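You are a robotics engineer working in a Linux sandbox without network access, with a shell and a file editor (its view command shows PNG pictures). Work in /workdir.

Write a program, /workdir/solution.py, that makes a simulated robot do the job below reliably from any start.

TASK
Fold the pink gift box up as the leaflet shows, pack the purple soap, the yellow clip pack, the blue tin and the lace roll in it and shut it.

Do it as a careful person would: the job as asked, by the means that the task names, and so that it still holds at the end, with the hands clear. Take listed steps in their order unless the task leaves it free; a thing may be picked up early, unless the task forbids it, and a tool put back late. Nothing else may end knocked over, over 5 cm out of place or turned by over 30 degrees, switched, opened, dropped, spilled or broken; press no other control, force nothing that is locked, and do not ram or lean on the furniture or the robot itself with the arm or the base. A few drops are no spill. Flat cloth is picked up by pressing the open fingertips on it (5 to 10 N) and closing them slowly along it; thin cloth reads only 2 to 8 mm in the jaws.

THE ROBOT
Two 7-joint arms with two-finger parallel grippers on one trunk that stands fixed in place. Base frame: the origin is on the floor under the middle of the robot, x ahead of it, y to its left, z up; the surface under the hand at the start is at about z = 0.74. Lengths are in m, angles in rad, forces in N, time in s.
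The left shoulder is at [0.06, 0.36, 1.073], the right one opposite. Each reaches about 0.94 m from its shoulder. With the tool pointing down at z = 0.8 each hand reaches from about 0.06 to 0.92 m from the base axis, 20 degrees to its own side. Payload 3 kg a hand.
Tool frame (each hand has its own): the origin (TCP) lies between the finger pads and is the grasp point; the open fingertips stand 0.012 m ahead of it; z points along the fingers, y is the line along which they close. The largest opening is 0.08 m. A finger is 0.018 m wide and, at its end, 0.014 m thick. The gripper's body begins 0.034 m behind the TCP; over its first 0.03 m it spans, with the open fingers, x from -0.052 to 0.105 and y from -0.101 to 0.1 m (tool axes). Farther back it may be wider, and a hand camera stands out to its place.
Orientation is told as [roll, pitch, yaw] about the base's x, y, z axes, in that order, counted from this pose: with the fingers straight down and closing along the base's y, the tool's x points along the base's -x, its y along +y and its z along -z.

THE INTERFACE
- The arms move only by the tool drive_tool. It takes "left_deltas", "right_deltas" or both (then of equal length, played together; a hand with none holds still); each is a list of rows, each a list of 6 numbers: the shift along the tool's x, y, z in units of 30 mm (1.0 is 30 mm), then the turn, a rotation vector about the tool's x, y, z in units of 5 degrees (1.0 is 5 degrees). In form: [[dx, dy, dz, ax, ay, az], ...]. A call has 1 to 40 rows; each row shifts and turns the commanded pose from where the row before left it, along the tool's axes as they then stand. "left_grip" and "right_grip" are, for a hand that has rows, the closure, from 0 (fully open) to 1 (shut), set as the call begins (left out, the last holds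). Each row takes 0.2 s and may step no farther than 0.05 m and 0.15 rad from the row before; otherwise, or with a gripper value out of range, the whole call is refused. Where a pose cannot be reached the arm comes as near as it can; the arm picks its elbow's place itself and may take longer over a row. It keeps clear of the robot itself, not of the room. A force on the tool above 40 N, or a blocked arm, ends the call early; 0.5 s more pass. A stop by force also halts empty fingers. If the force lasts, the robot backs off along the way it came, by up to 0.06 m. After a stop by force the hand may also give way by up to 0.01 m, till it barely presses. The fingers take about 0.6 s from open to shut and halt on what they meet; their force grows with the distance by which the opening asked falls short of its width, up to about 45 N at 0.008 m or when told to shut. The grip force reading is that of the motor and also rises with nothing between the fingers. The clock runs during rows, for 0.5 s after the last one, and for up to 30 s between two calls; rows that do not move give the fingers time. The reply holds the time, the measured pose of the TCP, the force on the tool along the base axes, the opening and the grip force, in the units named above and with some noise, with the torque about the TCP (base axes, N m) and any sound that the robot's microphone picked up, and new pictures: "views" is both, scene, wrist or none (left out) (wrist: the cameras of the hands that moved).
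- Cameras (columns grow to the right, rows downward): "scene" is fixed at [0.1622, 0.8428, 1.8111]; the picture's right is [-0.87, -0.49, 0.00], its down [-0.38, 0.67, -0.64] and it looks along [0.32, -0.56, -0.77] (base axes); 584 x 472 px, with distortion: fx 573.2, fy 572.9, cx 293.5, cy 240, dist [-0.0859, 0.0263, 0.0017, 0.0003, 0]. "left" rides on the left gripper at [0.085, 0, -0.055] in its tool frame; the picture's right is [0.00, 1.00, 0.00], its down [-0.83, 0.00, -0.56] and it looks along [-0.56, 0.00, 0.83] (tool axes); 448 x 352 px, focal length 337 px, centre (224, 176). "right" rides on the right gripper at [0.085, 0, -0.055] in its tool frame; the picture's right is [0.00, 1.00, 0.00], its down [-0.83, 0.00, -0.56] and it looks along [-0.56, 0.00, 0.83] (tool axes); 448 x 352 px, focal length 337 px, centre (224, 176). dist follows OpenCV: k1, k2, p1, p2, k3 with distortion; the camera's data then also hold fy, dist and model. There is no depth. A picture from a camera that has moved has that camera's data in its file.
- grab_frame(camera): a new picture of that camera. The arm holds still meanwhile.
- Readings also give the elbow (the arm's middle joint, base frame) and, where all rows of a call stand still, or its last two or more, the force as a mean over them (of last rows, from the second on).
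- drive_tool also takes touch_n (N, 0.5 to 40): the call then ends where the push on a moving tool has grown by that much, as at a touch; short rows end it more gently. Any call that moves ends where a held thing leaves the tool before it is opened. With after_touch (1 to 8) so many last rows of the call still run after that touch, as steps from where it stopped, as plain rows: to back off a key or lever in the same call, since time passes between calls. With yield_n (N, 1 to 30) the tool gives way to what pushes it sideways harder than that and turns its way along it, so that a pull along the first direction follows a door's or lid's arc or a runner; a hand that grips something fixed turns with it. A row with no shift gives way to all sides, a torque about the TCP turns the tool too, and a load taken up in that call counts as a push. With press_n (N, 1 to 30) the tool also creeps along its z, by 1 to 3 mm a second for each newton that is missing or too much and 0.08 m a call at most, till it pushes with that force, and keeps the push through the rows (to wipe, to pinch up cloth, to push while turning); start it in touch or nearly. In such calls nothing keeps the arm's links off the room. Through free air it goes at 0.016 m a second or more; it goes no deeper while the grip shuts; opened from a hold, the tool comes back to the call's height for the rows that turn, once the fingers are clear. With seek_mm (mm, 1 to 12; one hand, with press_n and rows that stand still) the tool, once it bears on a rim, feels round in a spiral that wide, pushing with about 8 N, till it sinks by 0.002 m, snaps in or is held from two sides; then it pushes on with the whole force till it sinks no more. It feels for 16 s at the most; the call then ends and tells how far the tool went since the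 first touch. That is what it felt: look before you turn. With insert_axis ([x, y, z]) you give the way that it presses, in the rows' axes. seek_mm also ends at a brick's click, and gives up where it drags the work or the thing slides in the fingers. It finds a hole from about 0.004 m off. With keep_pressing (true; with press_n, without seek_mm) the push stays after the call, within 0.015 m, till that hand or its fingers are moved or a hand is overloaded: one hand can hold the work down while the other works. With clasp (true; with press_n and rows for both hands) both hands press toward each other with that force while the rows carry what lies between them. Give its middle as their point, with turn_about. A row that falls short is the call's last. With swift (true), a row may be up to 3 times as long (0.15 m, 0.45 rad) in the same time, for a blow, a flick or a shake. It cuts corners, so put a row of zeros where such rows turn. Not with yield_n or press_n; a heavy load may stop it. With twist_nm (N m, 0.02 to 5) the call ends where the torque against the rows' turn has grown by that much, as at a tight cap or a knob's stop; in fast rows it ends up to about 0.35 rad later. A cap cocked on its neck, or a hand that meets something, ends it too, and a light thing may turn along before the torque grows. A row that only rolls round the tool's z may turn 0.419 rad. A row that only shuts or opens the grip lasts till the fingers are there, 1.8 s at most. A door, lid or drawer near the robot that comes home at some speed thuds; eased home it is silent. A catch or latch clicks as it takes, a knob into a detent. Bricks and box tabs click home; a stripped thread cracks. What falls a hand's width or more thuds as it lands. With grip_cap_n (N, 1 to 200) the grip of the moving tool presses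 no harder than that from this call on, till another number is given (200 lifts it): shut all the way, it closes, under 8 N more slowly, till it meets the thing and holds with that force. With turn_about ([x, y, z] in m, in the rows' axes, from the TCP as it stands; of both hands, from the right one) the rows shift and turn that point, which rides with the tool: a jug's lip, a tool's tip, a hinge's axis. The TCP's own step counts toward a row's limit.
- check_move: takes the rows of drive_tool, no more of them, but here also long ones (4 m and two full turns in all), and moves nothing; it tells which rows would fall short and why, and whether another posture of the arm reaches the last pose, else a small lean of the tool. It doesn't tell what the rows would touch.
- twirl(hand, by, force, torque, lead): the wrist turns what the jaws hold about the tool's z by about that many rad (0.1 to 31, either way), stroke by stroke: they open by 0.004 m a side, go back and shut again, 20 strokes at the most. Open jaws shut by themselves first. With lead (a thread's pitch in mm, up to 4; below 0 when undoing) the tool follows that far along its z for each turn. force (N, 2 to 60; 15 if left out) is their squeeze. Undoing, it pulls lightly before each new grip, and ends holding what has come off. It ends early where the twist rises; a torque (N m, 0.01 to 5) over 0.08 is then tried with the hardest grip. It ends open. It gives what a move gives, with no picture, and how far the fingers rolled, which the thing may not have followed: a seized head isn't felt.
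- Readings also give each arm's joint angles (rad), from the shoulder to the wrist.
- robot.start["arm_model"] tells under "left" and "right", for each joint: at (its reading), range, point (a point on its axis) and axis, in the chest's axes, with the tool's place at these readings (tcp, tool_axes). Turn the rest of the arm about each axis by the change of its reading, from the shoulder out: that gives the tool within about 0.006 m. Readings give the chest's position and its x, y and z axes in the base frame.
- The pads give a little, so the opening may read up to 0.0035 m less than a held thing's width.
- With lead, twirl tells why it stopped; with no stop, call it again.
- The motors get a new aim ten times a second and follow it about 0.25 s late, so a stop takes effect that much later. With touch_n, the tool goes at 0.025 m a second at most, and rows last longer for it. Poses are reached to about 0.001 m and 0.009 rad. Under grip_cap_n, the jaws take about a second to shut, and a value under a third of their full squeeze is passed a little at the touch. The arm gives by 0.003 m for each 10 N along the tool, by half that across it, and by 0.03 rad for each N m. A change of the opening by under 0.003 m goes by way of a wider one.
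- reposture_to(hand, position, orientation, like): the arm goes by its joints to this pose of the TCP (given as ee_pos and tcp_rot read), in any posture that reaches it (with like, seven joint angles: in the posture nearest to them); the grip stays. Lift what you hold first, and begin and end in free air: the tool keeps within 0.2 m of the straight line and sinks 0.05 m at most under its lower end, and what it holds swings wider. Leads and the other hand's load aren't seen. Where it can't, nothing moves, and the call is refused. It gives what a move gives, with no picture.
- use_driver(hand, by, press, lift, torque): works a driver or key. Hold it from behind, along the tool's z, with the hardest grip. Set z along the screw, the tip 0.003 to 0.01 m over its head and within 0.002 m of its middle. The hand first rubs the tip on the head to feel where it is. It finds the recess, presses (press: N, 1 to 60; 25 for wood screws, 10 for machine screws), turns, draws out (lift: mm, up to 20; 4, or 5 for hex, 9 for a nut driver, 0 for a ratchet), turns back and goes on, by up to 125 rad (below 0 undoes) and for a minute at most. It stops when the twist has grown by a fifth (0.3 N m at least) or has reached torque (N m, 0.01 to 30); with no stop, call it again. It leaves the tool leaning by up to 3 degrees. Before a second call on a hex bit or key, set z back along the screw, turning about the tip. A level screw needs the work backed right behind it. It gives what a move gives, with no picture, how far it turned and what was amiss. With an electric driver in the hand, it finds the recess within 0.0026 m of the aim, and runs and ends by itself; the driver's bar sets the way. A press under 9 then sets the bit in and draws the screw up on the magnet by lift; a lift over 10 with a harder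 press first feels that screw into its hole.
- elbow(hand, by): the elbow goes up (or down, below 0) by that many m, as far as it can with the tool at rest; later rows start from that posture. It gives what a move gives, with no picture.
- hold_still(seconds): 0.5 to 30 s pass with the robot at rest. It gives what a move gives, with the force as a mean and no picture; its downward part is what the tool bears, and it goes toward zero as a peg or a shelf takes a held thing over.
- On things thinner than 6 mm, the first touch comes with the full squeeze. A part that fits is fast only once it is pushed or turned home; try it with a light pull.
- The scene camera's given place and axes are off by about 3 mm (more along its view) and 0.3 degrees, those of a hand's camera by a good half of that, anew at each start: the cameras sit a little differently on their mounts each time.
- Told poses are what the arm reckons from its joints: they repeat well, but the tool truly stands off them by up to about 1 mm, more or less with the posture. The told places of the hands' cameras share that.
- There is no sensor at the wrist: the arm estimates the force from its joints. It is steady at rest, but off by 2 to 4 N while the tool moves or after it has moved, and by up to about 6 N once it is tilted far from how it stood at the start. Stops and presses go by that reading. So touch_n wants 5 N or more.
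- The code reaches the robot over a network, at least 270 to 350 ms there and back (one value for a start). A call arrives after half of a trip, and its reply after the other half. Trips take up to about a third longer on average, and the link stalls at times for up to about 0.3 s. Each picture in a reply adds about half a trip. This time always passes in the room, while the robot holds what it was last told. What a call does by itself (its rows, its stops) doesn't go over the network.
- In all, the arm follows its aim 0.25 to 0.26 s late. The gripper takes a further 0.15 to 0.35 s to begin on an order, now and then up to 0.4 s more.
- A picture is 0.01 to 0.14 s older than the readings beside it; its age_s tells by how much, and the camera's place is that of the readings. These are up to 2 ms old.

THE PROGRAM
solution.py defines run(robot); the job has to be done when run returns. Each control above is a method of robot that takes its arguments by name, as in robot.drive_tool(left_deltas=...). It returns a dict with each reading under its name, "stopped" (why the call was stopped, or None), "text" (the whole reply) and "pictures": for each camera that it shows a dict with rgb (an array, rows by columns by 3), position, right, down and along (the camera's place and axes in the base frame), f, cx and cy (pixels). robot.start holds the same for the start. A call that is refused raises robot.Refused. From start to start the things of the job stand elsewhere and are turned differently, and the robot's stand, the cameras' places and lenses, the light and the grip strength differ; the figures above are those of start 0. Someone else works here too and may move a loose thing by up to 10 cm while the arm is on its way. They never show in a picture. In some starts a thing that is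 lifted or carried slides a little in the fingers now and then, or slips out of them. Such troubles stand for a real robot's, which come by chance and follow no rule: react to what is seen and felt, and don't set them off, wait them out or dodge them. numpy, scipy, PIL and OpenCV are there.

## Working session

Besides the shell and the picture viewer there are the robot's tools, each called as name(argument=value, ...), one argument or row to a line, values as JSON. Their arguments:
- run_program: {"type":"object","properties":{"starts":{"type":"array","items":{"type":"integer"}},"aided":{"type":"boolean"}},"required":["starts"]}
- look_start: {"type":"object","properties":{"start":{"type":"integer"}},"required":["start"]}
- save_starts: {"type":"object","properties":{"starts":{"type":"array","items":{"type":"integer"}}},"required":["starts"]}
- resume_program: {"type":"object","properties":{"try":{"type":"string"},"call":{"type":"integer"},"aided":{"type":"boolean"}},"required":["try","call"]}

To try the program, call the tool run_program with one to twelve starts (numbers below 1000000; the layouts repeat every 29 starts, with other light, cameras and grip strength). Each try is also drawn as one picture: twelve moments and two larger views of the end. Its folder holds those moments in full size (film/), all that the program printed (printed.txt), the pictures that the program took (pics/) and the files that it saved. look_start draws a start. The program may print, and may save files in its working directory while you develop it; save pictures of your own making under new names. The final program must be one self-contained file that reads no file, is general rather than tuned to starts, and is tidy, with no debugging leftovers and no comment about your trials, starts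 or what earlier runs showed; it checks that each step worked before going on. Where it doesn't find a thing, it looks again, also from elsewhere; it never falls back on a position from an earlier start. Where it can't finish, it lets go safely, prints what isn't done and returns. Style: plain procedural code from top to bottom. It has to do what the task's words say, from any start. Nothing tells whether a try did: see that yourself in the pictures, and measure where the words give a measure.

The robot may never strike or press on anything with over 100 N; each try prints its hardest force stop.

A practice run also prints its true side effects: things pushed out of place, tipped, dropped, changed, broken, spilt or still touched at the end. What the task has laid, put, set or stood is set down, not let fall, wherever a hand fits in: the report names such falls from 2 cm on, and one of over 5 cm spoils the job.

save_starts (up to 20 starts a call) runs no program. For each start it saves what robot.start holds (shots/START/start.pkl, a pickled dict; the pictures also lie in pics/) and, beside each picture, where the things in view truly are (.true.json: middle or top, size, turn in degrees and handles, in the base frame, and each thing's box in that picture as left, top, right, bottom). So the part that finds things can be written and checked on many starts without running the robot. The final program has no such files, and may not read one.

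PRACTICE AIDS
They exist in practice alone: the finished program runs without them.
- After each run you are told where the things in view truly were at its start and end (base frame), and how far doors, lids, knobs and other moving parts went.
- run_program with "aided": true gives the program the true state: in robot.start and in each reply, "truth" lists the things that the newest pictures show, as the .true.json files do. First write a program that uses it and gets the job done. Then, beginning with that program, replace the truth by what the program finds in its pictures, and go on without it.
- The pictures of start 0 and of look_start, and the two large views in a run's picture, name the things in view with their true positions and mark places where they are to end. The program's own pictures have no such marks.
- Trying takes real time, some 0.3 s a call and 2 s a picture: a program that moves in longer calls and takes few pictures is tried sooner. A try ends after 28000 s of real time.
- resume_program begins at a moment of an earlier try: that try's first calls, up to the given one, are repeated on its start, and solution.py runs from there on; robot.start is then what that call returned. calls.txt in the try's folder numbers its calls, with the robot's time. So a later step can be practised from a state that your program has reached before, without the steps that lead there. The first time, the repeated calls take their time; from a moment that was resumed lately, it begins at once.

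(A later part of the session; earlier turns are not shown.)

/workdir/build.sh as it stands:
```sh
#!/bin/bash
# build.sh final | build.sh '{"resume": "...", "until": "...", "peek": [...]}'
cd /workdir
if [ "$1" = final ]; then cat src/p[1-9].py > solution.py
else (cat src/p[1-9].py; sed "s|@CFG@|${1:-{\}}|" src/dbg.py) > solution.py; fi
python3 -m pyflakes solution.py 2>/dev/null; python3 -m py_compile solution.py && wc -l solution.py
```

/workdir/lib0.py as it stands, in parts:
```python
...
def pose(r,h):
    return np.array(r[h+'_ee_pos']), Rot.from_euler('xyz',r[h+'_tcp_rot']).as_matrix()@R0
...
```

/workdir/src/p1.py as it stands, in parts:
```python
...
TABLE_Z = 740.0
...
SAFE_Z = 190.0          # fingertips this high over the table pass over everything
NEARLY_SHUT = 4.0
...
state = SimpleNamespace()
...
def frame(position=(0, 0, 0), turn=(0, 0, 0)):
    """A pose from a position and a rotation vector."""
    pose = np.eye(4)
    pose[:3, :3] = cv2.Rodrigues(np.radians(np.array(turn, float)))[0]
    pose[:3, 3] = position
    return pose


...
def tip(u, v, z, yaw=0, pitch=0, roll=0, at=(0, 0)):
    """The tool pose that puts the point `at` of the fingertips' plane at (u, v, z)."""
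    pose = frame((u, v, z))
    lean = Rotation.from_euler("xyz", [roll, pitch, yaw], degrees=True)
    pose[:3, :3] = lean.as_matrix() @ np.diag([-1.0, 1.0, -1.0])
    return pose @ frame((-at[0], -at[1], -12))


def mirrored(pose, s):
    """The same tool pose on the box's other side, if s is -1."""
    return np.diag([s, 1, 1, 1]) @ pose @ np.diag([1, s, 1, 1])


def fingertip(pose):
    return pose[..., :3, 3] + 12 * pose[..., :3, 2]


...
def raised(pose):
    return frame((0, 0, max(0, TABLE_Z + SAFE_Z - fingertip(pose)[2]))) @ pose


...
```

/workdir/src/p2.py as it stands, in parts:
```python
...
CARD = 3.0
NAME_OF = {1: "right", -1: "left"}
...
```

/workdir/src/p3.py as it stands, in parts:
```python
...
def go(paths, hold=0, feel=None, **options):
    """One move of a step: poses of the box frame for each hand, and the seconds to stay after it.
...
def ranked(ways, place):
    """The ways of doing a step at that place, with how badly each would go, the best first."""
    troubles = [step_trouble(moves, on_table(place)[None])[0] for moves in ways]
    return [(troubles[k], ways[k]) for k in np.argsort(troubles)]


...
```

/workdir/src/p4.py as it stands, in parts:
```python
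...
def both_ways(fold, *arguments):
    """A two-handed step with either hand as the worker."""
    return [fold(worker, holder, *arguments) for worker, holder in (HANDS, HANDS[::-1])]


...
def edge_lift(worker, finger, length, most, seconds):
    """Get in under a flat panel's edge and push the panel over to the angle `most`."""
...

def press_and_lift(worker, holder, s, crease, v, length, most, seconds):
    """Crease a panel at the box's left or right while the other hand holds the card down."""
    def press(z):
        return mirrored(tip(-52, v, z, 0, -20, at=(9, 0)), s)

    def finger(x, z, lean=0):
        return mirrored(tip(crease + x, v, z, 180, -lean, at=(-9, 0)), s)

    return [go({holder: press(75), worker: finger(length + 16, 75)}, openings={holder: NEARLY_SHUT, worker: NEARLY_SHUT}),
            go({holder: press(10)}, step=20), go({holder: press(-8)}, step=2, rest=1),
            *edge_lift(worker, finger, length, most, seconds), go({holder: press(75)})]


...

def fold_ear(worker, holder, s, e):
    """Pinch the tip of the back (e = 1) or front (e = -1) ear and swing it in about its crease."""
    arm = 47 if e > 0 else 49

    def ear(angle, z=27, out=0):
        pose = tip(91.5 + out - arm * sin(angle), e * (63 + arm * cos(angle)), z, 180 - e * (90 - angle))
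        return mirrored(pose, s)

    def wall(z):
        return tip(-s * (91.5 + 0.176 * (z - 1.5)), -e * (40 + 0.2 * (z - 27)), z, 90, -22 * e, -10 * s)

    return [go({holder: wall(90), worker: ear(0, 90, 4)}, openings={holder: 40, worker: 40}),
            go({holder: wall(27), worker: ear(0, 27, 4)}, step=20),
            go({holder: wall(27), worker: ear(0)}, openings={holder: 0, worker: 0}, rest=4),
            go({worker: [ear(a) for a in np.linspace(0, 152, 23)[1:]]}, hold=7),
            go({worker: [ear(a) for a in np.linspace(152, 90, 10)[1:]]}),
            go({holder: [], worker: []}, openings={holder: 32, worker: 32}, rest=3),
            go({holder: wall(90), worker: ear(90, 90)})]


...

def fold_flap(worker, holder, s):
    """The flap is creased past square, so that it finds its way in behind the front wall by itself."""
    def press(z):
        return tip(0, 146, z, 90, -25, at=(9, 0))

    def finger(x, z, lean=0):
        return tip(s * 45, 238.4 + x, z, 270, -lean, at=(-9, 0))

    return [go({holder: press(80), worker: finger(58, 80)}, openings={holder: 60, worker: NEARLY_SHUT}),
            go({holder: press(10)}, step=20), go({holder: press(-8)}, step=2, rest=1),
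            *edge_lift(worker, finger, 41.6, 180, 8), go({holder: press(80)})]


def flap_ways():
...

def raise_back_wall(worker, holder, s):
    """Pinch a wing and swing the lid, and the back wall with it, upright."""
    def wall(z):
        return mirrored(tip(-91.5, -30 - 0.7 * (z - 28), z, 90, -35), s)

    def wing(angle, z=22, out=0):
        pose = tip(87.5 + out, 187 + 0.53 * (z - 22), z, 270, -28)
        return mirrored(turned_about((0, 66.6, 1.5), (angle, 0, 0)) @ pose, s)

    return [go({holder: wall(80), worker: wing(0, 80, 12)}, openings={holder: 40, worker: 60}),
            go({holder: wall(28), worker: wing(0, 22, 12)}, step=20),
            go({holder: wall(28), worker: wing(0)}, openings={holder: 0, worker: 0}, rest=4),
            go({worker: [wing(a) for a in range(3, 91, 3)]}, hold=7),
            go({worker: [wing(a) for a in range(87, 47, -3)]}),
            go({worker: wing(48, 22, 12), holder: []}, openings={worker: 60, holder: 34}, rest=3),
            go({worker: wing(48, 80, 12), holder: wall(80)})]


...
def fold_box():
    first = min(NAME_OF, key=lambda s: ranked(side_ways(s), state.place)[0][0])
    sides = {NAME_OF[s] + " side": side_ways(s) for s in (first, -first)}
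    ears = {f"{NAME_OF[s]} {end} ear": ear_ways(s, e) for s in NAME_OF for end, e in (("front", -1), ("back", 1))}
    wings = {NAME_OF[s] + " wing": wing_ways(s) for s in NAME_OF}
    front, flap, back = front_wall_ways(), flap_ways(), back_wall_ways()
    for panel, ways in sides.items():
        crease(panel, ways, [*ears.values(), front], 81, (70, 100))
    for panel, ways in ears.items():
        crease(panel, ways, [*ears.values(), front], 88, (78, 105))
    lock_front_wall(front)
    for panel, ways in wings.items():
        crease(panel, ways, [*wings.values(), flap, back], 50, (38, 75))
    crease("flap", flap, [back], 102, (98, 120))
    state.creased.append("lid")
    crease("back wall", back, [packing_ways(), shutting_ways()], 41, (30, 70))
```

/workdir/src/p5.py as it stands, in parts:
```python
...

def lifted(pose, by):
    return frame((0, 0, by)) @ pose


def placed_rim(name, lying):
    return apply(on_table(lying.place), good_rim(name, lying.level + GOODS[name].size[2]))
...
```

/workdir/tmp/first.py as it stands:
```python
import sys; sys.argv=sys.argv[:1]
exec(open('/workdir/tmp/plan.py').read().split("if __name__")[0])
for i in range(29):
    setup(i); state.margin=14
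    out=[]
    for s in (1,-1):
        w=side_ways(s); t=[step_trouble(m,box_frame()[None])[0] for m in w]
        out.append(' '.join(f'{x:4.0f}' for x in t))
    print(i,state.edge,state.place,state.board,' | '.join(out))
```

View /workdir/runs/074_start7/film.png

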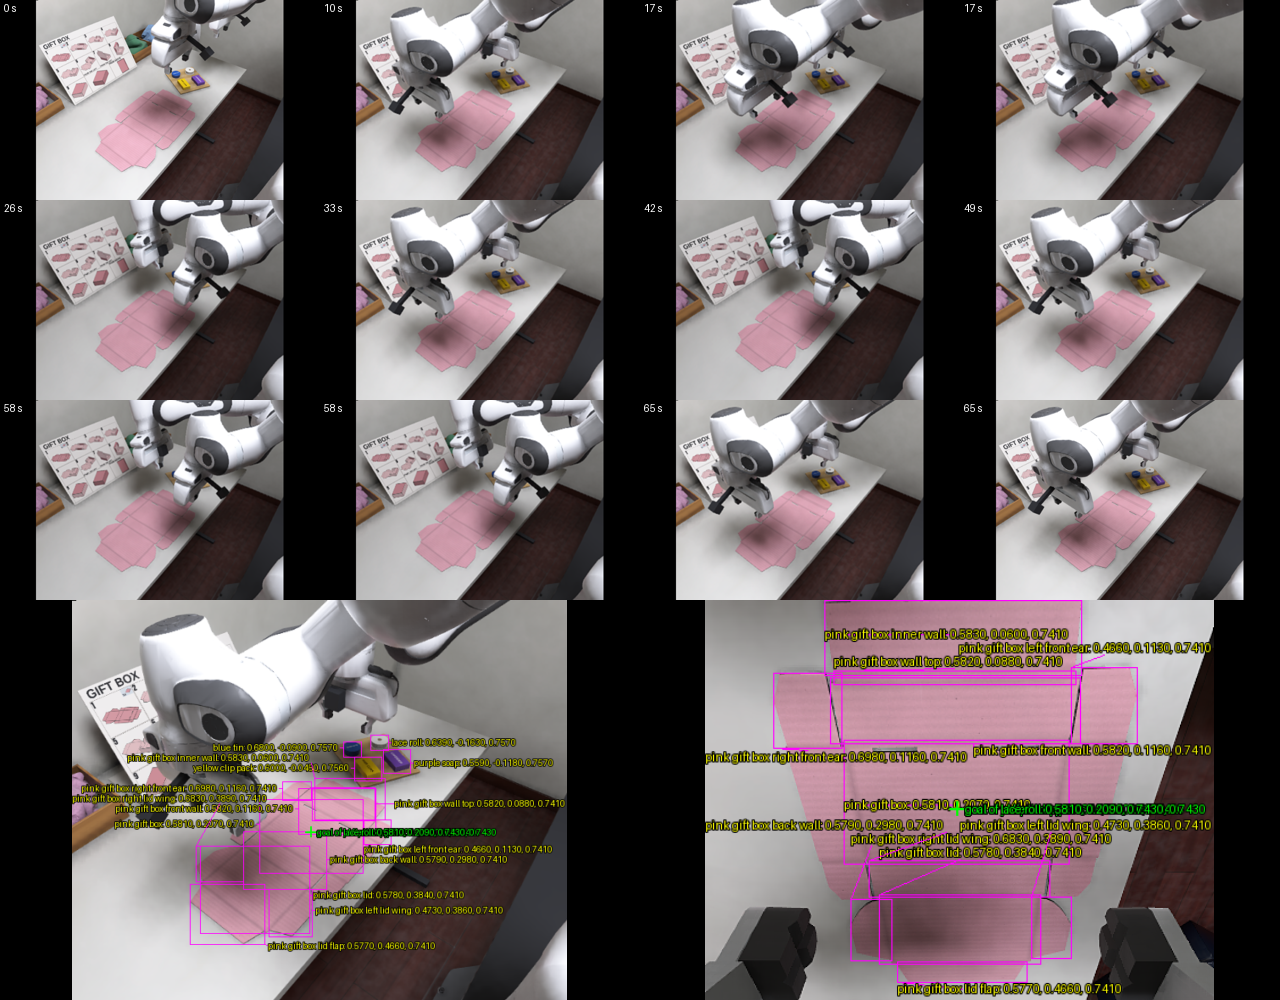

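```bash
cd /workdir && sed -n '/^right side/,$p' runs/074_start1/log.txt | cut -c1-250 | sed -n '16,140p'
```

```text
  look v9 c51 t=180 at[555,63,-19] mm=0.000 err[0.2,-0.8,-0.4] RS=79/79
right front ear (call 51, real 175)
52 CHECK 1.1s 16 every row is in reach
  carry [516.  40. -60.]
55 t=188 l[-112.4   -0.1   87.7] F[0 1 0] o40 r[  18.8 -370.8  260.1] F[1 1 1] o80
56 t=190 l[-98.2   0.4  27.4] F[1 1 0] o40
57 t=193 l[-98.1   0.4  27.7] F[1 0 0] o3
58 t=197 l[-103.5   28.9   27.5] F[ 0  1 -1] o3
59 t=199 l[-97.9   0.   27.5] F[ 0  2 -1] o30
60 t=200 l[-110.2   -0.8   78.1] F[ 1  0 -2] o30
61 t=205 l[-147.3  139.5  219.9] F[ 2 -1  0] o80 r[147.2 -30.7 219.4] F[-1  0  2] o80
  look v11 c61 t=205 at[516,40,-60] mm=0.000 err[0.4,-0.8,0.1] RFE=-1/-1
62 CHECK 2.5s 16 every row is in reach
65 t=215 l[-107.5   52.4   90. ] F[1 1 1] o40 r[  95.1 -111.8   89.7] F[-2  0  1] o40
66 t=217 l[-95.9  40.1  26.9] F[ 0  1 -1] o40 r[  95.4 -111.7   26.4] F[ 0 -1  1] o40
67 t=219 l[-96.9  40.5  27.8] F[-3  2  0] o3 r[  92.5 -112.1   26. ] F[ 3 -2  1] o2
68 t=224 r[ 66.4 -17.4  27.2] F[-7  7  0] o3
69 t=232 l[-93.8  36.6  27.8] F[ 6 -5  2] o4 r[ 66.4 -17.4  27.2] F[-7  6  0] o2
70 t=235 r[ 40.3 -61.6  28. ] F[-6  4  0] o3
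71 t=238 l[-93.6  37.4  27.5] F[2 1 0] o32 r[ 39.5 -60.4  28.4] F[-2  0 -3] o32
72 t=239 l[-107.2   53.1   89.8] F[ 0  2 -1] o32 r[ 43.3 -62.8  89. ] F[-1  0  1] o32
73 t=245 l[-147.2  139.8  220.3] F[1 2 1] o80 r[147.7 -31.5 219.5] F[-2  0  1] o80
  look v13 c73 t=245 at[520,37,-57] mm=0.000 err[0.3,-0.2,-0.1] RFE=90/90
right back ear (call 73, real 255)
74 CHECK 1.4s 16 every row is in reach
77 t=257 l[-107.7  -53.    90.1] F[ 0 -1  0] o40 r[ 95.5 110.3  89.6] F[-2  1 -1] o40
78 t=259 l[-96.3 -40.6  27. ] F[1 0 1] o40 r[ 95.2 110.2  26.6] F[-2  1  2] o40
79 t=261 l[-96.5 -39.3  27.1] F[1 3 2] o3 r[ 91.5 109.1  26.1] F[-1 -1  0] o2
80 t=266 r[67.9 21.  26.4] F[-3  0  0] o3
81 t=274 l[-96.5 -40.3  27.1] F[1 0 0] o3 r[68.4 20.8 26.3] F[-3  0  0] o3
82 t=276 r[44.2 61.8 26.3] F[ 2 -1 -1] o2
83 t=278 l[-96.3 -40.1  26.9] F[-1  1 -1] o32 r[43.2 61.7 26.9] F[-1  1 -2] o32
84 t=281 l[-107.4  -53.2   89.7] F[2 1 0] o32 r[44.1 63.1 89.7] F[-2  2 -1] o32
85 t=288 l[-142.7  146.1  219.4] F[0 1 1] o80 r[142.3 -39.6 220. ] F[-1  0  1] o80
  look v15 c85 t=288 at[515,32,-60] mm=0.000 err[-0.5,0.0,-0.1] RBE=85/86
left front ear (call 85, real 296)
86 CHECK 0.8s 15 every row is in reach
89 t=297 l[ -96.  -112.    89.5] F[1 1 2] o40 r[107.4  52.1  89.4] F[-1  1  0] o40
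90 t=299 l[ -95.3 -111.6   26.3] F[0 1 2] o40 r[95.7 40.5 27.4] F[-2  2  1] o40
91 t=301 l[ -92.7 -111.9   26.1] F[-3 -1  2] o2 r[97.5 40.7 27.4] F[0 2 0] o3
92 t=307 l[-67.8 -17.4  27.6] F[6 7 1] o2
93 t=314 l[-67.6 -17.4  27.6] F[5 7 0] o2 r[93.  38.5 27.6] F[-7 -5  3] o4
94 t=317 l[-41.7 -61.7  27.7] F[6 7 1] o2
95 t=320 l[-40.9 -61.   27.9] F[0 2 0] o32 r[92.9 38.  27.3] F[-1  1  0] o32
96 t=321 l[-43.6 -63.3  89.5] F[0 1 0] o32 r[107.5  52.5  89.5] F[-1  0  0] o32
97 t=327 l[-148.7  139.6  219.5] F[1 1 1] o80 r[147.6 -30.4 219.6] F[-1 -1  0] o80
  look v17 c97 t=327 at[513,37,-62] mm=0.000 err[-0.8,0.1,-0.0] LFE=90/90
left back ear (call 97, real 337)
98 CHECK 1.2s 16 every row is in reach
101 t=336 l[-95.9 109.9  89.5] F[-1  0  0] o40 r[107.1 -52.5  90.5] F[-2  0  2] o40
102 t=338 l[-95.1 110.3  25.7] F[0 1 1] o40 r[ 96.2 -39.5  26.9] F[-1  1  2] o40
103 t=340 l[-91.  109.4  25.8] F[ 0 -2  0] o2 r[ 96.2 -39.7  26.8] F[-2  5  0] o3
104 t=347 l[-67.9  20.1  27.1] F[ 3 -1  0] o2
105 t=355 l[-67.6  20.4  26.8] F[ 2 -2  0] o2 r[ 95.4 -39.2  27.2] F[-3  4  1] o3
106 t=357 l[-42.6  60.5  26.4] F[ 1 -3  1] o2
107 t=359 l[-43.5  61.9  26.5] F[0 0 1] o32 r[ 96.1 -40.2  27.1] F[-2  2 -1] o32
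108 t=361 l[-44.3  61.7  90. ] F[0 1 0] o32 r[107.1 -52.5  90.6] F[-2  0  1] o32
109 t=366 l[-148.8  132.4  219.1] F[0 2 1] o80 r[150.4 -25.4 220.2] F[-1  0 -1] o80
  look v19 c109 t=366 at[506,35,-60] mm=0.000 err[-0.1,-0.4,-0.6] LBE=83/83
front wall (call 109, real 379)
110 CHECK 0.8s 21 every row is in reach
113 t=376 l[-94.7  30.3  89.5] F[1 0 0] o40 r[ -15.  -225.8   89.8] F[0 3 0] o54
114 t=378 l[-95.2  30.   30.7] F[1 1 1] o40
115 t=379 l[-91.3  30.3  30.4] F[1 2 2] o3
116 t=381 r[ -14.9 -215.6    7.6] F[1 2 1] o54
117 t=384 r[ -14.9 -215.7    1.9] F[ 2 -1  6] o53
118 t=389 r[ -14.7 -206.7    2.1] F[  2 -11   9] o52
119 t=396 r[ -13.8 -190.    35. ] F[  2 -10   4] o52
120 t=399 r[  52.7 -221.4    5.7] F[-2  0  2] o54
121 t=405 r[ 52.6 -87.7  88.8] F[-1 -1  4] o54
122 t=411 l[-91.5  30.8  30.6] F[1 3 2] o3 r[ 52.7 -87.9  88.8] F[ 0 -1  4] o54
123 t=415 r[  52.3 -186.2   55.8] F[0 0 2] o54
124 t=419 r[  52.5 -104.2   74.6] F[-3 -2  2] o53
125 t=422 r[ 52.  -85.9  57.7] F[-1  0  7] o54
126 t=426 l[-91.3  30.5  30.6] F[0 3 1] o3 r[ 52.4 -85.8  57. ] F[-1  1  6] o54
127 t=430 r[ 52.1 -58.1  40.6] F[1 0 7] o54
128 t=431 r[ 51.4 -53.6  40. ] F[-1  1  5] o31
129 t=433 r[ 52.2 -52.9  16.3] F[-1 -1  7] o30
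130 t=436 r[ 52.2 -58.3  15.5] F[-1  3  5] o22
131 t=438 r[ 52.1 -61.   15.9] F[-1  4  6] o18
132 t=440 r[ 51.8 -62.3  16. ] F[-1  2  6] o17
133 t=443 r[ 52.  -61.    8.7] F[-1  2 14] o18
134 t=446 l[-91.2  30.3  30.5] F[0 2 1] o34 r[ 52.3 -64.   11.3] F[-2  1  0] o29
135 t=448 l[-93.2  30.1  90.4] F[0 1 0] o34 r[ 52.6 -63.5  79.5] F[-2  1  0] o29
136 t=454 l[-146.4  192.8  219.9] F[0 2 1] o80 r[146.9  20.4 220. ] F[0 1 1] o79
  look v21 c136 t=454 at[497,26,-60] mm=0.001 err[0.6,0.6,-0.3] FW=60 WT=0/56 IW=101/51
137 CHECK 1.0s 21 every row is in reach
  carry [504.  20. -50.]
140 t=465 l[-111.2   -0.2   87.6] F[1 1 1] o40 r[ 249.9 -195.6  259.4] F[-2  2  0] o79
141 t=467 l[-96.9  -0.3  27.3] F[1 2 1] o40
142 t=469 l[-96.9  -0.2  27.4] F[2 2 0] o3
143 t=473 l[-87.1 -13.9  27.2] F[1 2 0] o3
144 t=475 l[-97.3  -0.3  27.2] F[2 1 0] o30
145 t=477 l[-108.9   -0.4   77.2] F[0 1 0] o30
146 t=483 l[-130.2  201.8  219.6] F[0 2 0] o80 r[130.4 -15.5 220. ] F[-2  1 -1] o79
  look v23 c146 t=483 at[504,20,-50] mm=0.000 err[0.2,-0.2,0.1] FW=58/51 WT=1/55 IW=102/51
147 CHECK 1.3s 21 every row is in reach
150 t=493 l[-96.   30.4  90. ] F[1 0 0] o40 r[ -15.3 -225.8   90.3] F[1 1 0] o54
151 t=495 l[-95.8  30.2  30.4] F[0 2 1] o40
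152 t=497 l[-91.5  30.6  29.5] F[1 0 0] o3
153 t=499 r[ -14.9 -215.8    8.5] F[-1  2  2] o54
154 t=502 r[ -15.3 -216.     2.1] F[-1  2  7] o54
155 t=506 r[ -14.6 -204.6    2.3] F[ 0 -2  4] o54
156 t=513 r[ -15.1 -187.5   35.6] F[-1  0 -1] o54
157 t=517 r[  52.1 -221.7    7.5] F[-2  1  2] o54
158 t=522 r[ 51.9 -88.6  88.7] F[ 0 -1 -2] o54
159 t=528 l[-91.5  30.4  29.8] F[0 0 0] o3 r[ 52.  -88.6  88.7] F[ 0 -1 -2] o54
160 t=532 r[  51.9 -186.4   56.6] F[-1  2  3] o54
161 t=536 r[  52.2 -104.3   75. ] F[-1  0 -1] o54
162 t=540 r[ 52.4 -86.7  56.4] F[-2  1  4] o54
163 t=543 l[-91.5  30.3  29.7] F[1 1 0] o3 r[ 52.4 -86.9  56.1] F[-2  1  4] o54
164 t=547 r[ 52.5 -60.3  43.6] F[ 1 -6 17] o55
165 t=549 r[ 54.3 -57.2  43.8] F[  5 -13  18] o33
166 t=551 r[ 54.7 -56.   44.7] F[-1  1  4] o42 STOP stopped in row 4 (right hand): the force on the tool passed its limit at 43 N (the readings are from after the stop); the commanded pose is now the measured one
167 t=553 l[-93.7  34.4  30.4] F[2 1 0] o27
168 t=556 l[-93.2  53.4 189. ] F[ 2  1 -1] o27 r[ 54.5 -56.6 187.4] F[-2  2  0] o34
169 t=563 l[-127.5  202.1  218.6] F[1 0 1] o80 r[129.8 -19.3 218.1] F[-2 -1 -1] o80
  look v25 c169 t=563 at[513,29,-47] mm=0.000 err[-0.5,0.3,-0.3] FW=44/40 WT=36/56 IW=69/50
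170 CHECK 1.1s 21 every row is in reach
173 t=574 l[-95.7  30.4  89.5] F[ 0  0 -1] o40 r[ -15.1 -226.1   91.1] F[0 3 0] o54
174 t=576 l[-94.7  30.3  30.2] F[3 0 0] o40
175 t=578 l[-91.   30.   30.5] F[1 2 0] o3
176 t=580 r[ -14.9 -215.9    8.4] F[0 1 2] o54
177 t=583 r[ -15.4 -215.4    1.9] F[ 0 -2  6] o53
178 t=588 r[ -14.9 -204.4    2.3] F[ 0 -1  3] o54
```

```bash
cd /workdir && cut -c1-250 runs/061_start13/log.txt | head -60; grep -l "front wall (call" runs/06*/log.txt
```

```text
front wall (call 99, real 24)
100 CHECK 0.7s 21 every row is in reach
101 t=357 l[-97.2  29.4  87.6] F[1 0 2] o40 r[ -15.3 -227.6   88.4] F[ 1  1 -2] o54
102 t=360 l[-96.5  29.8  27.3] F[0 1 0] o40 r[ -14.6 -221.4    8.7] F[0 2 0] o54 |  box[-0.1  1.4] -0
104 t=362 l[-92.6  30.2  27.1] F[1 1 1] o3 r[ -14.6 -221.1    3.7] F[2 1 0] o54 |  box[-1.5  1.3] -0
106 t=364 r[ -14.8 -220.7    2. ] F[ 2 -6 10] o53 |  box[-1.5  1.3] -0
108 t=368 r[ -14.6 -208.3    2.5] F[ 1 -6  5] o53 |  box[-1.5  1.3] -0
110 t=376 r[ -13.4 -182.9   37.9] F[  2 -11   9] o52 | FW=1 WT=22 IW=29 box[-2.1  8.3] 1
112 t=380 r[  52.8 -223.     3.5] F[0 1 0] o54 | WT=8 IW=12 box[-1.5  1.3] -0
114 t=386 r[ 52.7 -88.4  88.6] F[1 0 4] o54 | FW=75 WT=26 IW=31 box[-1.6  2.7] 1
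116 t=392 l[-93.1  29.9  27.1] F[0 2 2] o3 r[ 52.7 -88.7  88.7] F[1 0 4] o54
117 t=396 r[  52.7 -187.1   54.7] F[-1  2  0] o54 | FW=41 WT=12 IW=16 box[-1.5  1.3] -0
119 t=400 r[  52.3 -127.9   71.7] F[ 1  0 -1] o54 | FW=62 WT=18 IW=22 box[-0.8  2. ] 1
121 t=403 r[  52.5 -105.5   74.2] F[-2 -1  4] o54 | FW=79 WT=19 IW=21 box[-0.8  2. ] 1
123 t=405 r[  52.5 -100.7   73.7] F[-1 -1  5] o54 | FW=82 WT=20 IW=22 box[-0.8  2. ] 1
125 t=407 r[ 52.6 -96.1  71.9] F[ 0 -1  5] o54 | FW=85 WT=22 IW=24 box[-0.8  2. ] 1
127 t=409 r[ 52.4 -92.3  69.7] F[ 0 -1  8] o54 | FW=87 WT=25 IW=27 box[-0.8  2. ] 1
129 t=411 r[ 52.5 -88.4  65.2] F[-1  1  8] o54 | FW=86 WT=36 IW=31 box[-0.8  2. ] 1
131 t=413 r[ 52.5 -86.6  59. ] F[-1  1  7] o54 | FW=85 WT=47 IW=38 box[-0.8  2. ] 1
133 t=418 l[-92.7  29.5  27.2] F[1 1 2] o3 r[ 52.4 -87.4  58.3] F[-1  1  6] o54
134 t=420 r[ 52.7 -61.5  59.7] F[ 0 -3  3] o53 | FW=91 WT=50 IW=34 box[-0.3  4.2] 2
136 t=422 r[ 52.7 -59.3  39.6] F[0 1 4] o54 | FW=91 WT=79 IW=42 box[-0.2  2.8] 1
138 t=425 r[ 51.8 -55.2  38.6] F[0 1 3] o30 | FW=88 WT=85 IW=41 box[-1.4 -0.2] -0
140 t=427 r[ 52.8 -54.5  15.9] F[1 3 4] o30 | FW=88 WT=97 IW=53 box[-1.4 -0.2] -0
142 t=430 r[ 52.6 -59.8  14.9] F[0 4 3] o21 | FW=89 WT=90 IW=72 box[-1.2 -1.6] -1
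144 t=432 r[ 52.3 -64.   15.6] F[2 4 4] o9 | FW=90 WT=73 IW=108 box[-1.4 -0.2] -0
146 t=434 r[ 52.3 -63.9  15.4] F[2 1 5] o9 | FW=90 WT=74 IW=106 box[-1.4 -0.2] -0
148 t=437 r[ 52.5 -64.   12.4] F[ 2  1 11] o10 heard: click, click | FW=90 WT=81 IW=100 box[-1.4 -0.2] -0
150 t=440 r[ 52.6 -63.3   6.8] F[ 2  2 10] o9 | FW=90 WT=82 IW=99 box[-2.1  0.5] -0
152 t=442 l[-92.8  29.5  27.3] F[2 1 0] o34 r[ 52.2 -65.7  10.7] F[ 1  3 -2] o30 | FW=90 WT=82 IW=97 box[-1.4 -0.2] -0
154 t=444 l[-94.9  29.2  87.2] F[-1  2  0] o34 r[ 52.5 -66.1  78.3] F[ 1  2 -1] o30 | FW=90 WT=82 IW=97 box[-1.4 -0.2] -0
156 t=451 l[-132.3  214.1  218.1] F[2 1 2] o80 r[129.1  -7.3 218.2] F[2 2 0] o80
  look v25 c156 t=451 at[539,101,-50] mm=0.000 err[-1.0,-0.8,-0.1] FW=89/90 WT=70/82 IW=70/97
runs/060_start13/log.txt
runs/061_start13/log.txt
```

```bash
cd /workdir && ./build.sh '{"resume":"/workdir/runs/074_start1/ck_109.pkl","until":"left wing","peek":["front wall"],"show":["front wall","wall top","inner wall","left side","right side","left front ear","right front ear"],"cam":"scene","tries":1}'
```

```text
1715 solution.py
```

resume_program(
  try="074_start1",
  call=109,
  aided=true,
)

```text
start 1: the program ran to its end; ended at 466 s after 47 calls; force stops 0; side effects: none; picture: runs/075_start1/film.png
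truly, at the start (base frame, m): pink gift box middle [0.549, 0.064, 0.741], turned -19.0 degrees; purple soap middle [0.709, -0.2, 0.757], turned -38.0 degrees; pink gift box inside top [0.55, 0.065, 0.743], turned -19.0 degrees; yellow clip pack middle [0.776, -0.252, 0.756], turned -38.0 degrees; blue tin middle [0.72, -0.323, 0.757], turned -38.0 degrees; lace roll middle [0.653, -0.272, 0.757], turned -38.0 degrees; board of goods middle [0.716, -0.26, 0.744], turned -38.0 degrees; pink gift box back wall middle [0.579, 0.15, 0.741], turned to -0.0 degrees (shut 90.0, open 0.0); pink gift box left back ear middle [0.469, 0.188, 0.741], turned to 0.0 degrees (shut 90.0, open 0.0); pink gift box lid middle [0.607, 0.231, 0.741], turned to -0.0 degrees (shut 90.0, open 0.0); pink gift box left side middle [0.439, 0.102, 0.741], turned to 0.0 degrees (shut 90.0, open 0.0); pink gift box right back ear middle [0.688, 0.111, 0.741], turned to 0.0 degrees (shut 90.0, open 0.0); pink gift box left lid wing middle [0.509, 0.268, 0.741], turned to 0.0 degrees (shut 90.0, open 0.0); pink gift box right side middle [0.659, 0.025, 0.741], turned to 0.0 degrees (shut 90.0, open 0.0); pink gift box right lid wing middle [0.708, 0.199, 0.741], turned to 0.0 degrees (shut 90.0, open 0.0); pink gift box front wall middle [0.519, -0.023, 0.741], turned to -0.0 degrees (shut 90.0, open 0.0)
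truly, at the end (base frame, m): pink gift box middle [0.507, 0.035, 0.742], turned -60.0 degrees; purple soap middle [0.709, -0.2, 0.757], turned -38.0 degrees; pink gift box inside top [0.509, 0.036, 0.743], turned -60.0 degrees; lace roll middle [0.653, -0.272, 0.757], turned -38.0 degrees; pink gift box right side middle [0.556, -0.048, 0.766], turned to 79.5 degrees (shut 90.0, open 0.0); pink gift box right back ear middle [0.599, 0.009, 0.771], turned to 85.3 degrees (shut 90.0, open 0.0); pink gift box right front ear middle [0.486, -0.056, 0.771], turned to 88.0 degrees (shut 90.0, open 0.0); pink gift box left lid wing middle [0.609, 0.217, 0.742], turned to 0.6 degrees (shut 90.0, open 0.0); pink gift box inner wall middle [0.445, -0.002, 0.795], turned to 53.1 degrees (shut 90.0, open 0.0); pink gift box left back ear middle [0.53, 0.128, 0.771], turned to 83.3 degrees (shut 90.0, open 0.0); pink gift box wall top middle [0.425, -0.014, 0.783], turned to 55.3 degrees (shut 90.0, open 0.0); pink gift box lid middle [0.66, 0.125, 0.742], turned to -0.3 degrees (shut 90.0, open 0.0); pink gift box front wall middle [0.437, -0.007, 0.761], turned to 51.8 degrees (shut 90.0, open 0.0); pink gift box lid flap middle [0.73, 0.166, 0.742], turned to 0.1 degrees (shut 90.0, open 0.0); pink gift box back wall middle [0.586, 0.081, 0.742], turned to 0.2 degrees (shut 90.0, open 0.0); pink gift box right lid wing middle [0.716, 0.036, 0.742], turned to 0.4 degrees (shut 90.0, open 0.0)
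truly, parts that move: pink gift box back wall turns from 90 (shut) to 0 (open) degrees: -0 at the start, -0.5 to 0.9 on the way, 0.2 at the end; pink gift box left back ear turns from 90 (shut) to 0 (open) degrees: 0 at the start, -0.3 to 150.5 on the way, 83.3 at the end; pink gift box lid turns from 90 (shut) to 0 (open) degrees: -0 at the start, -0.3 to 1.2 on the way, -0.3 at the end; pink gift box left side turns from 90 (shut) to 0 (open) degrees: 0 at the start, 0 to 130.6 on the way, 79.5 at the end; pink gift box right back ear turns from 90 (shut) to 0 (open) degrees: 0 at the start, -1.1 to 149.1 on the way, 85.3 at the end; pink gift box left lid wing turns from 90 (shut) to 0 (open) degrees: 0 at the start, 0 to 0.6 on the way, 0.6 at the end; pink gift box right side turns from 90 (shut) to 0 (open) degrees: 0 at the start, 0 to 134.8 on the way, 79.5 at the end; pink gift box right lid wing turns from 90 (shut) to 0 (open) degrees: 0 at the start, 0 to 0.4 on the way, 0.4 at the end
front wall (call 109, real 345)
  look v21 c156 t=465 at[508,35,-60] mm=0.000 err[0.6,-0.4,0.4] FW=60/52 WT=1/55 IW=101/53
Not done: the front wall did not lock
```

```bash
cd /workdir; cut -c1-250 runs/075_start1/log.txt; ls runs/075_start1/pics | tail -30
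```

```text
front wall (call 109, real 345)
110 CHECK 0.5s 21 every row is in reach
113 t=375 l[-95.2  29.7  89.8] F[1 1 0] o40 r[ -14.8 -226.1   89.7] F[-1  2  0] o54
114 t=377 l[-94.9  30.7  30.5] F[0 0 1] o40 | RS=79 RFE=88 LS=77 LFE=90 box[-0.3  0.2] 1
116 t=380 l[-91.2  30.6  30.6] F[1 1 4] o3 | RS=79 RFE=88 LS=90 LFE=90 box[0.2 1.1] 1
118 t=382 r[ -14.8 -215.9    8.2] F[-2  1  1] o54 | RS=79 RFE=88 LS=90 LFE=90 box[-0.3  0.2] 1
120 t=386 r[ -14.7 -216.2    1.8] F[-1 -2  6] o53 | RS=79 RFE=88 LS=90 LFE=90 box[-0.3  0.2] 1
122 t=391 r[ -14.7 -206.2    2.2] F[-1 -8  8] o53 | RS=79 RFE=88 LS=90 LFE=90 box[-0.5  3.8] 1
124 t=398 r[ -13.5 -190.1   34.8] F[  2 -10   3] o52 | FW=1 WT=24 IW=17 RS=79 RFE=88 LS=90 LFE=90 box[-0.7  7.4] 2
126 t=402 r[  52.8 -221.8    6.2] F[0 2 1] o54 | WT=8 IW=4 RS=79 RFE=88 LS=90 LFE=90 box[ 0.6 -0.3] 1
128 t=408 r[ 52.6 -88.   89.1] F[0 0 3] o54 | FW=67 WT=49 IW=17 RS=79 RFE=88 LS=90 LFE=90 box[1.2 2.8] 2
130 t=415 l[-91.1  30.6  30.5] F[0 3 2] o3 r[ 52.5 -88.   89. ] F[0 0 3] o54
131 t=419 r[  52.5 -185.9   55.9] F[-3  1  1] o54 | FW=37 WT=26 IW=6 RS=79 RFE=88 LS=90 LFE=90 box[1.1 0.6] 1
133 t=424 r[  52.3 -104.4   75.3] F[-2 -2  4] o54 | FW=71 WT=44 IW=12 RS=79 RFE=88 LS=90 LFE=90 box[1.1 0.6] 1
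135 t=428 r[ 52.1 -85.9  57.9] F[0 0 8] o54 | FW=77 WT=76 IW=16 LS=90 LFE=90 box[1.1 0.6] 1
137 t=432 l[-91.1  30.3  30.5] F[1 2 3] o3 r[ 52.  -86.1  57.3] F[0 1 7] o54
138 t=436 r[ 52.3 -57.9  40.2] F[-1  0  9] o54 | FW=90 WT=97 IW=16 LS=90 LFE=90 box[2.1 2.3] 2
140 t=438 r[ 51.7 -53.4  39.8] F[-3 -1  7] o31 | FW=90 WT=98 IW=18 LS=90 LFE=90 box[ 0.9 -1.6] -0
142 t=440 r[ 52.  -52.8  16.3] F[0 0 8] o30 | FW=90 WT=98 IW=50 LS=90 LFE=90 box[ 0.6 -0.3] -0
144 t=443 r[ 52.  -58.2  15.6] F[0 4 6] o21 | FW=89 WT=93 IW=68 LS=90 LFE=90 box[ 0.6 -0.3] -0
146 t=446 r[ 51.9 -61.9  16.6] F[-3  2  6] o16 | FW=90 WT=75 IW=94 RS=88 LS=90 LFE=90 box[ 0.9 -1.6] -0
148 t=449 r[ 51.8 -62.5  16.5] F[-3  2  6] o16 | FW=89 WT=76 IW=94 RS=88 LS=90 LFE=90 box[ 0.9 -1.6] -0
150 t=452 r[ 52.  -61.9   8.2] F[ 0 -1 15] o17 | FW=89 WT=76 IW=94 LS=90 LFE=90 box[ 0.9 -1.6] -0
152 t=455 l[-91.1  30.   30.3] F[1 3 0] o34 r[ 52.2 -63.4  11. ] F[0 1 0] o31 | FW=88 WT=77 IW=79 LS=88 LFE=89 box[-0.  -9.2] -0
154 t=458 l[-93.1  30.8  90.3] F[2 1 1] o34 r[ 51.9 -64.1  79. ] F[-1  0 -2] o28 | FW=87 WT=72 IW=77 RS=88 LS=88 LFE=89 box[  2.9 -12.1] -0
156 t=465 l[-146.3  192.9  220.1] F[1 0 1] o80 r[147.1  20.3 219.8] F[-1  0  0] o80
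  look v21 c156 t=465 at[508,35,-60] mm=0.000 err[0.6,-0.4,0.4] FW=60/52 WT=1/55 IW=101/53
164_scene.json
164_scene.png
167_scene.json
167_scene.png
169_scene.json
169_scene.png
171_scene.json
171_scene.png
174_scene.json
174_scene.png
176_scene.json
176_scene.png
178_scene.json
178_scene.png
180_scene.json
180_scene.png
182_scene.json
182_scene.png
184_scene.json
184_scene.png
186_scene.json
186_scene.png
188_scene.json
188_scene.png
190_scene.json
190_scene.png
191_left.json
191_left.png
191_right.json
191_right.png
```

```bash
cd /workdir && ls -la --time-style=full-iso runs/075_start1/ runs/075_start1/film | awk '{print $7,$9}' | cut -c1-8,19- | head -40; nproc; uptime; tail -5 runs/075_start1/calls.txt | cut -c1-200
```

```text
 
 
03:47:19 .
03:37:42 ..
00:00:00 calls.txt
03:43:27 ck_109.pkl
03:45:42 ck_156.pkl
03:47:19 film
00:00:00 film.png
03:45:42 log.txt
03:45:41 pics
03:45:42 printed.txt
03:37:42 solution.py
03:43:37 v020.pkl
03:45:41 v021.pkl
 
 
 
03:47:19 .
03:47:19 ..
00:00:00 00_0s.png
00:00:00 01_46s.png
00:00:00 02_95s.png
00:00:00 03_126s.png
00:00:00 04_183s.png
00:00:00 05_259s.png
00:00:00 06_366s.png
00:00:00 07_398s.png
00:00:00 08_436s.png
00:00:00 09_444s.png
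00:00:00 10_453s.png
00:00:00 11_466s.png
2
 03:54:45 up  9:02,  0 users,  load average: 0.00, 0.00, 0.00
152 455.4 s drive_tool
153 455.8 s grab_frame
154 458.1 s drive_tool
155 458.5 s grab_frame
156 465.2 s drive_tool
```

```bash
cd /workdir
python3 - <<'EOF'
import re
p='/workdir/src/p1.py'; s=open(p).read()
s=s.replace('''def fingertip(pose):''','''def pressing(pose, force):
    """The pose to ask for, so that the arm's give leaves a blocked tool at `pose` with this force (N)."""
    return pose @ frame(pose[:3, :3].T @ force * (0.2, 0.2, 0.36))


def lifted(pose, by):
    return frame((0, 0, by)) @ pose


def fingertip(pose):''')
s=s.replace('''    return frame((0, 0, max(0, TABLE_Z + SAFE_Z - fingertip(pose)[2]))) @ pose''','''    return lifted(pose, max(0, TABLE_Z + SAFE_Z - fingertip(pose)[2]))''')
open(p,'w').write(s)
p='/workdir/src/p5.py'; s=open(p).read()
s=s.replace('''def lifted(pose, by):
    return frame((0, 0, by)) @ pose


''','')
open(p,'w').write(s)

p='/workdir/src/p4.py'; s=open(p).read()
a=s.index('def press_and_lift'); b=s.index('def fold_ear')
s=s[:a]+'''def hold_and_lift(worker, holder, press, width, finger, length, most, seconds):
    """Crease a flat panel while the other hand, this far open, holds the card down at the pose `press`."""
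    against = fingertip(finger(length, 0)) - fingertip(finger(0, 0))
    return [go({holder: lifted(press, 72), worker: finger(length + 16, 75)}, openings={holder: width, worker: NEARLY_SHUT}),
            go({holder: lifted(press, 7)}, step=20),
            go({holder: [press, pressing(press, 6 * against / length + (0, 0, -26))]}, step=2, rest=1),
            *edge_lift(worker, finger, length, most, seconds),
            go({holder: [press, lifted(press, 72)]})]


def side_finger(s, crease, v):
    return lambda x, z, lean=0: mirrored(tip(crease + x, v, z, 180, -lean, at=(-9, 0)), s)


def side_ways(s, both_flat):
    """The holder stands in line with the push or, if the other side is flat too, across it at one end."""
    stands = [(tip(-52, v, CARD, 0, -20, at=(9, 0)), NEARLY_SHUT, v) for v in (0, -40, 40)]
    stands += [(tip(-58, e * 35, CARD, 180 + 90 * e, -25, at=(9, 0)), 72, -e * 40) for e in (-1, 1)] * both_flat
    return [way for press, width, v in stands
            for way in both_ways(hold_and_lift, mirrored(press, s), width, side_finger(s, 91.5, v), 49.5, 138, 6)]


def wing_ways(s):
    """The wings get only a light crease: their spring against the sides is what keeps the lid shut."""
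    press = mirrored(tip(-52, 192, CARD, 0, -20, at=(9, 0)), s)
    return both_ways(hold_and_lift, press, NEARLY_SHUT, side_finger(s, 87.5, 192), 40.7, 100, 1)


'''+s[b:]
a=s.index('def fold_flap'); b=s.index('def raise_back_wall')
s=s[:a]+'''def fold_flap(worker, holder, s):
    """The flap is creased past square, so that it finds its way in behind the front wall by itself."""
    def finger(x, z, lean=0):
        return tip(s * 45, 238.4 + x, z, 270, -lean, at=(-9, 0))

    return hold_and_lift(worker, holder, tip(0, 146, CARD, 90, -25, at=(9, 0)), 60, finger, 41.6, 180, 8)


def flap_ways():
    return [fold_flap("left", "right", -1), fold_flap("right", "left", 1)]


'''+s[b:]
s=s.replace('''    first = min(NAME_OF, key=lambda s: ranked(side_ways(s), state.place)[0][0])
    sides = {NAME_OF[s] + " side": side_ways(s) for s in (first, -first)}''','''    first = min(NAME_OF, key=lambda s: ranked(side_ways(s, True), state.place)[0][0])
    sides = {NAME_OF[s] + " side": side_ways(s, s == first) for s in (first, -first)}''')
open(p,'w').write(s)
EOF
sed -i 's/side_ways(s)/side_ways(s,True)/' tmp/first.py; python3 tmp/first.py | awk '{print}' | cut -c1-170
```

```text
0 300 [490. 182. -12.] [ 681. -122.]  138   31  121    0  155   63   -3  220  831    1 |   50  136   42  124   90  154   56  744  240   30
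1 300 [549.  64. -19.] [ 716. -260.]  131   -2  124   -3  146   28   -1  198  813   -2 |   -4  129   -4  114   -3  144   -6  751  167    7
2 300 [ 531.   86. -102.] [ 682. -226.]  880   -6  857   -7  918   -4  777   -7  289   -4 |   -5  927   -6  888   -4  965   -5  276   -4  874
3 250 [552.  88.  32.] [ 555. -315.]    1  236   44  287   -3  226   -2  906  206  135 |  165   -4  174   -3  159   -4    7  132  749   -6
4 250 [569. 196.  85.] [ 604. -157.]   -3 1053   -2 1090   -4 1016   40 1007   -3  400 | 1005   -4 1045   -2  966   -5  398   -2  803   -5
5 400 [618. 111. -26.] [ 700. -204.]  229   65  213   32  248   98   73  210  951   33 |   30  185   -3  169   65  204   -4  769  221   65
6 250 [417.  19. -61.] [ 433. -288.]  763   -9  771   26  790   -8  118    9  788   28 |   11  765   36  745   -7  795   -9  699   39  215
7 400 [581. 207.   1.] [ 617. -103.]  115  163  100  146  130  182    0  406  419  128 |  110  112   92   98  130  128   -4  282  358   -2
8 250 [422. 190. -63.] [500. -99.]  868   28  825   43  894    0  222   60  826   -5 |   56  877   88  834   23  938   21  779   91  313
9 350 [546. 177. 119.] [ 506. -142.]   -5  956   -3 1012   -6  897   72  309   -6  873 |  914   -4  971   -3  874   -5  956   -3  230   -4
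10 300 [468. 231. -75.] [ 507. -199.]  981   -6  918   -6 1033   -5  770   25  905   -5 |   -6 1033   12  977   -5 1078   -7  882   47  914
11 300 [506. 131. -24.] [ 414. -248.]  163   -4  147   -5  181   15   10  126  810   -4 |   19  162   13  145   21  180   18  736  143   50
12 250 [436. 156. -88.] [ 610. -127.]  869   -8  833  -10  905   -7  747   23  775   -6 |   -8  910    4  864   -7  954   -8  750    7  824
13 350 [500. 160. -20.] [ 597. -180.]  159    4  142   -4  176   38    6  159  828   -4 |   51  172   57  168   52  176   37  741  214   75
14 300 [483. 289.  13.] [684. -48.]   98  190   82  163  116  224   -2  439  405  138 |  200   99  155   79  248  126  101  279  421   -5
15 350 [602. 225. -49.] [623. -54.]  940   41  928   48  998   81  205   80 1100   51 |   39  969   -1  908   80 1028   -3  929  163  289
16 300 [454. 184. 162.] [ 568. -204.]  123  191  103  186  138  197  274  112  100  742 |  153   13  171   42  134    5  807   -5    2  142
17 350 [631. 223.  13.] [ 558. -200.]  116  309  137  319  110  301   14  551  484  255 |  219   80  209   68  230   94   62  268  437   -1
18 300 [616.  93.  82.] [ 570. -187.]   -2 1035   -1 1074   -4  995   16  963   -2  388 | 1021   27 1057   23  986   32  432   35  834   20
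19 250 [415.  99. -78.] [ 460. -265.]  848   -9  806   -2  887   -8  703   20  760   -8 |    8  850   41  806   -8  889  -10  714   44  774
20 250 [507. 323.  51.] [ 468. -152.]   -1  401   -1  410    7  394    5 1079  203  258 |  333   -3  342   -2  333    3  142  156  898   -5
21 350 [608.  79.  28.] [ 510. -261.]   -0  268    9  276   -1  263   -0  934  190  127 |  201   -2  209   -1  196   -2    5  164  801   -4
22 400 [644. 156. -30.] [ 603. -193.]  281   99  253   64  349  134  129  214 1023   65 |   70  236   34  211  106  290   -3  812  244  105
23 350 [647.  82.  82.] [ 527. -256.]   -1 1062    0 1102   -3 1023   39 1017   -1  417 | 1021   -2 1065   -0  979   -3  423    4  822   -3
24 350 [532. 219. 179.] [ 698. -238.]   92  118  135  135   47  102  313    2   32  758 |  121  116  137  144  105   92  401   90   -1  352
25 300 [451. 180. -32.] [ 501. -134.]  206   12  184   15  234    5   53   39  814   -5 |   94  722  140  739   73  742   70  717  200  173
26 300 [519. 229.  -6.] [ 496. -141.]  140  100  124   71  158  131   -1  304  856   72 |  102  138   59  121  141  156   46  759  307   26
27 300 [516. 239. -86.] [ 524. -113.] 1013   -5  970   -6 1055   -3  793   -6  431   -3 |   -4 1061   -6 1021   -3 1100   -4  416   46  990
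28 250 [472. 167. -99.] [ 585. -116.]  867   -7  827   -8  907   -6  757   -7  278   -5 |   -6  922   -8  886   -5  959   -6  269   -5  888
```

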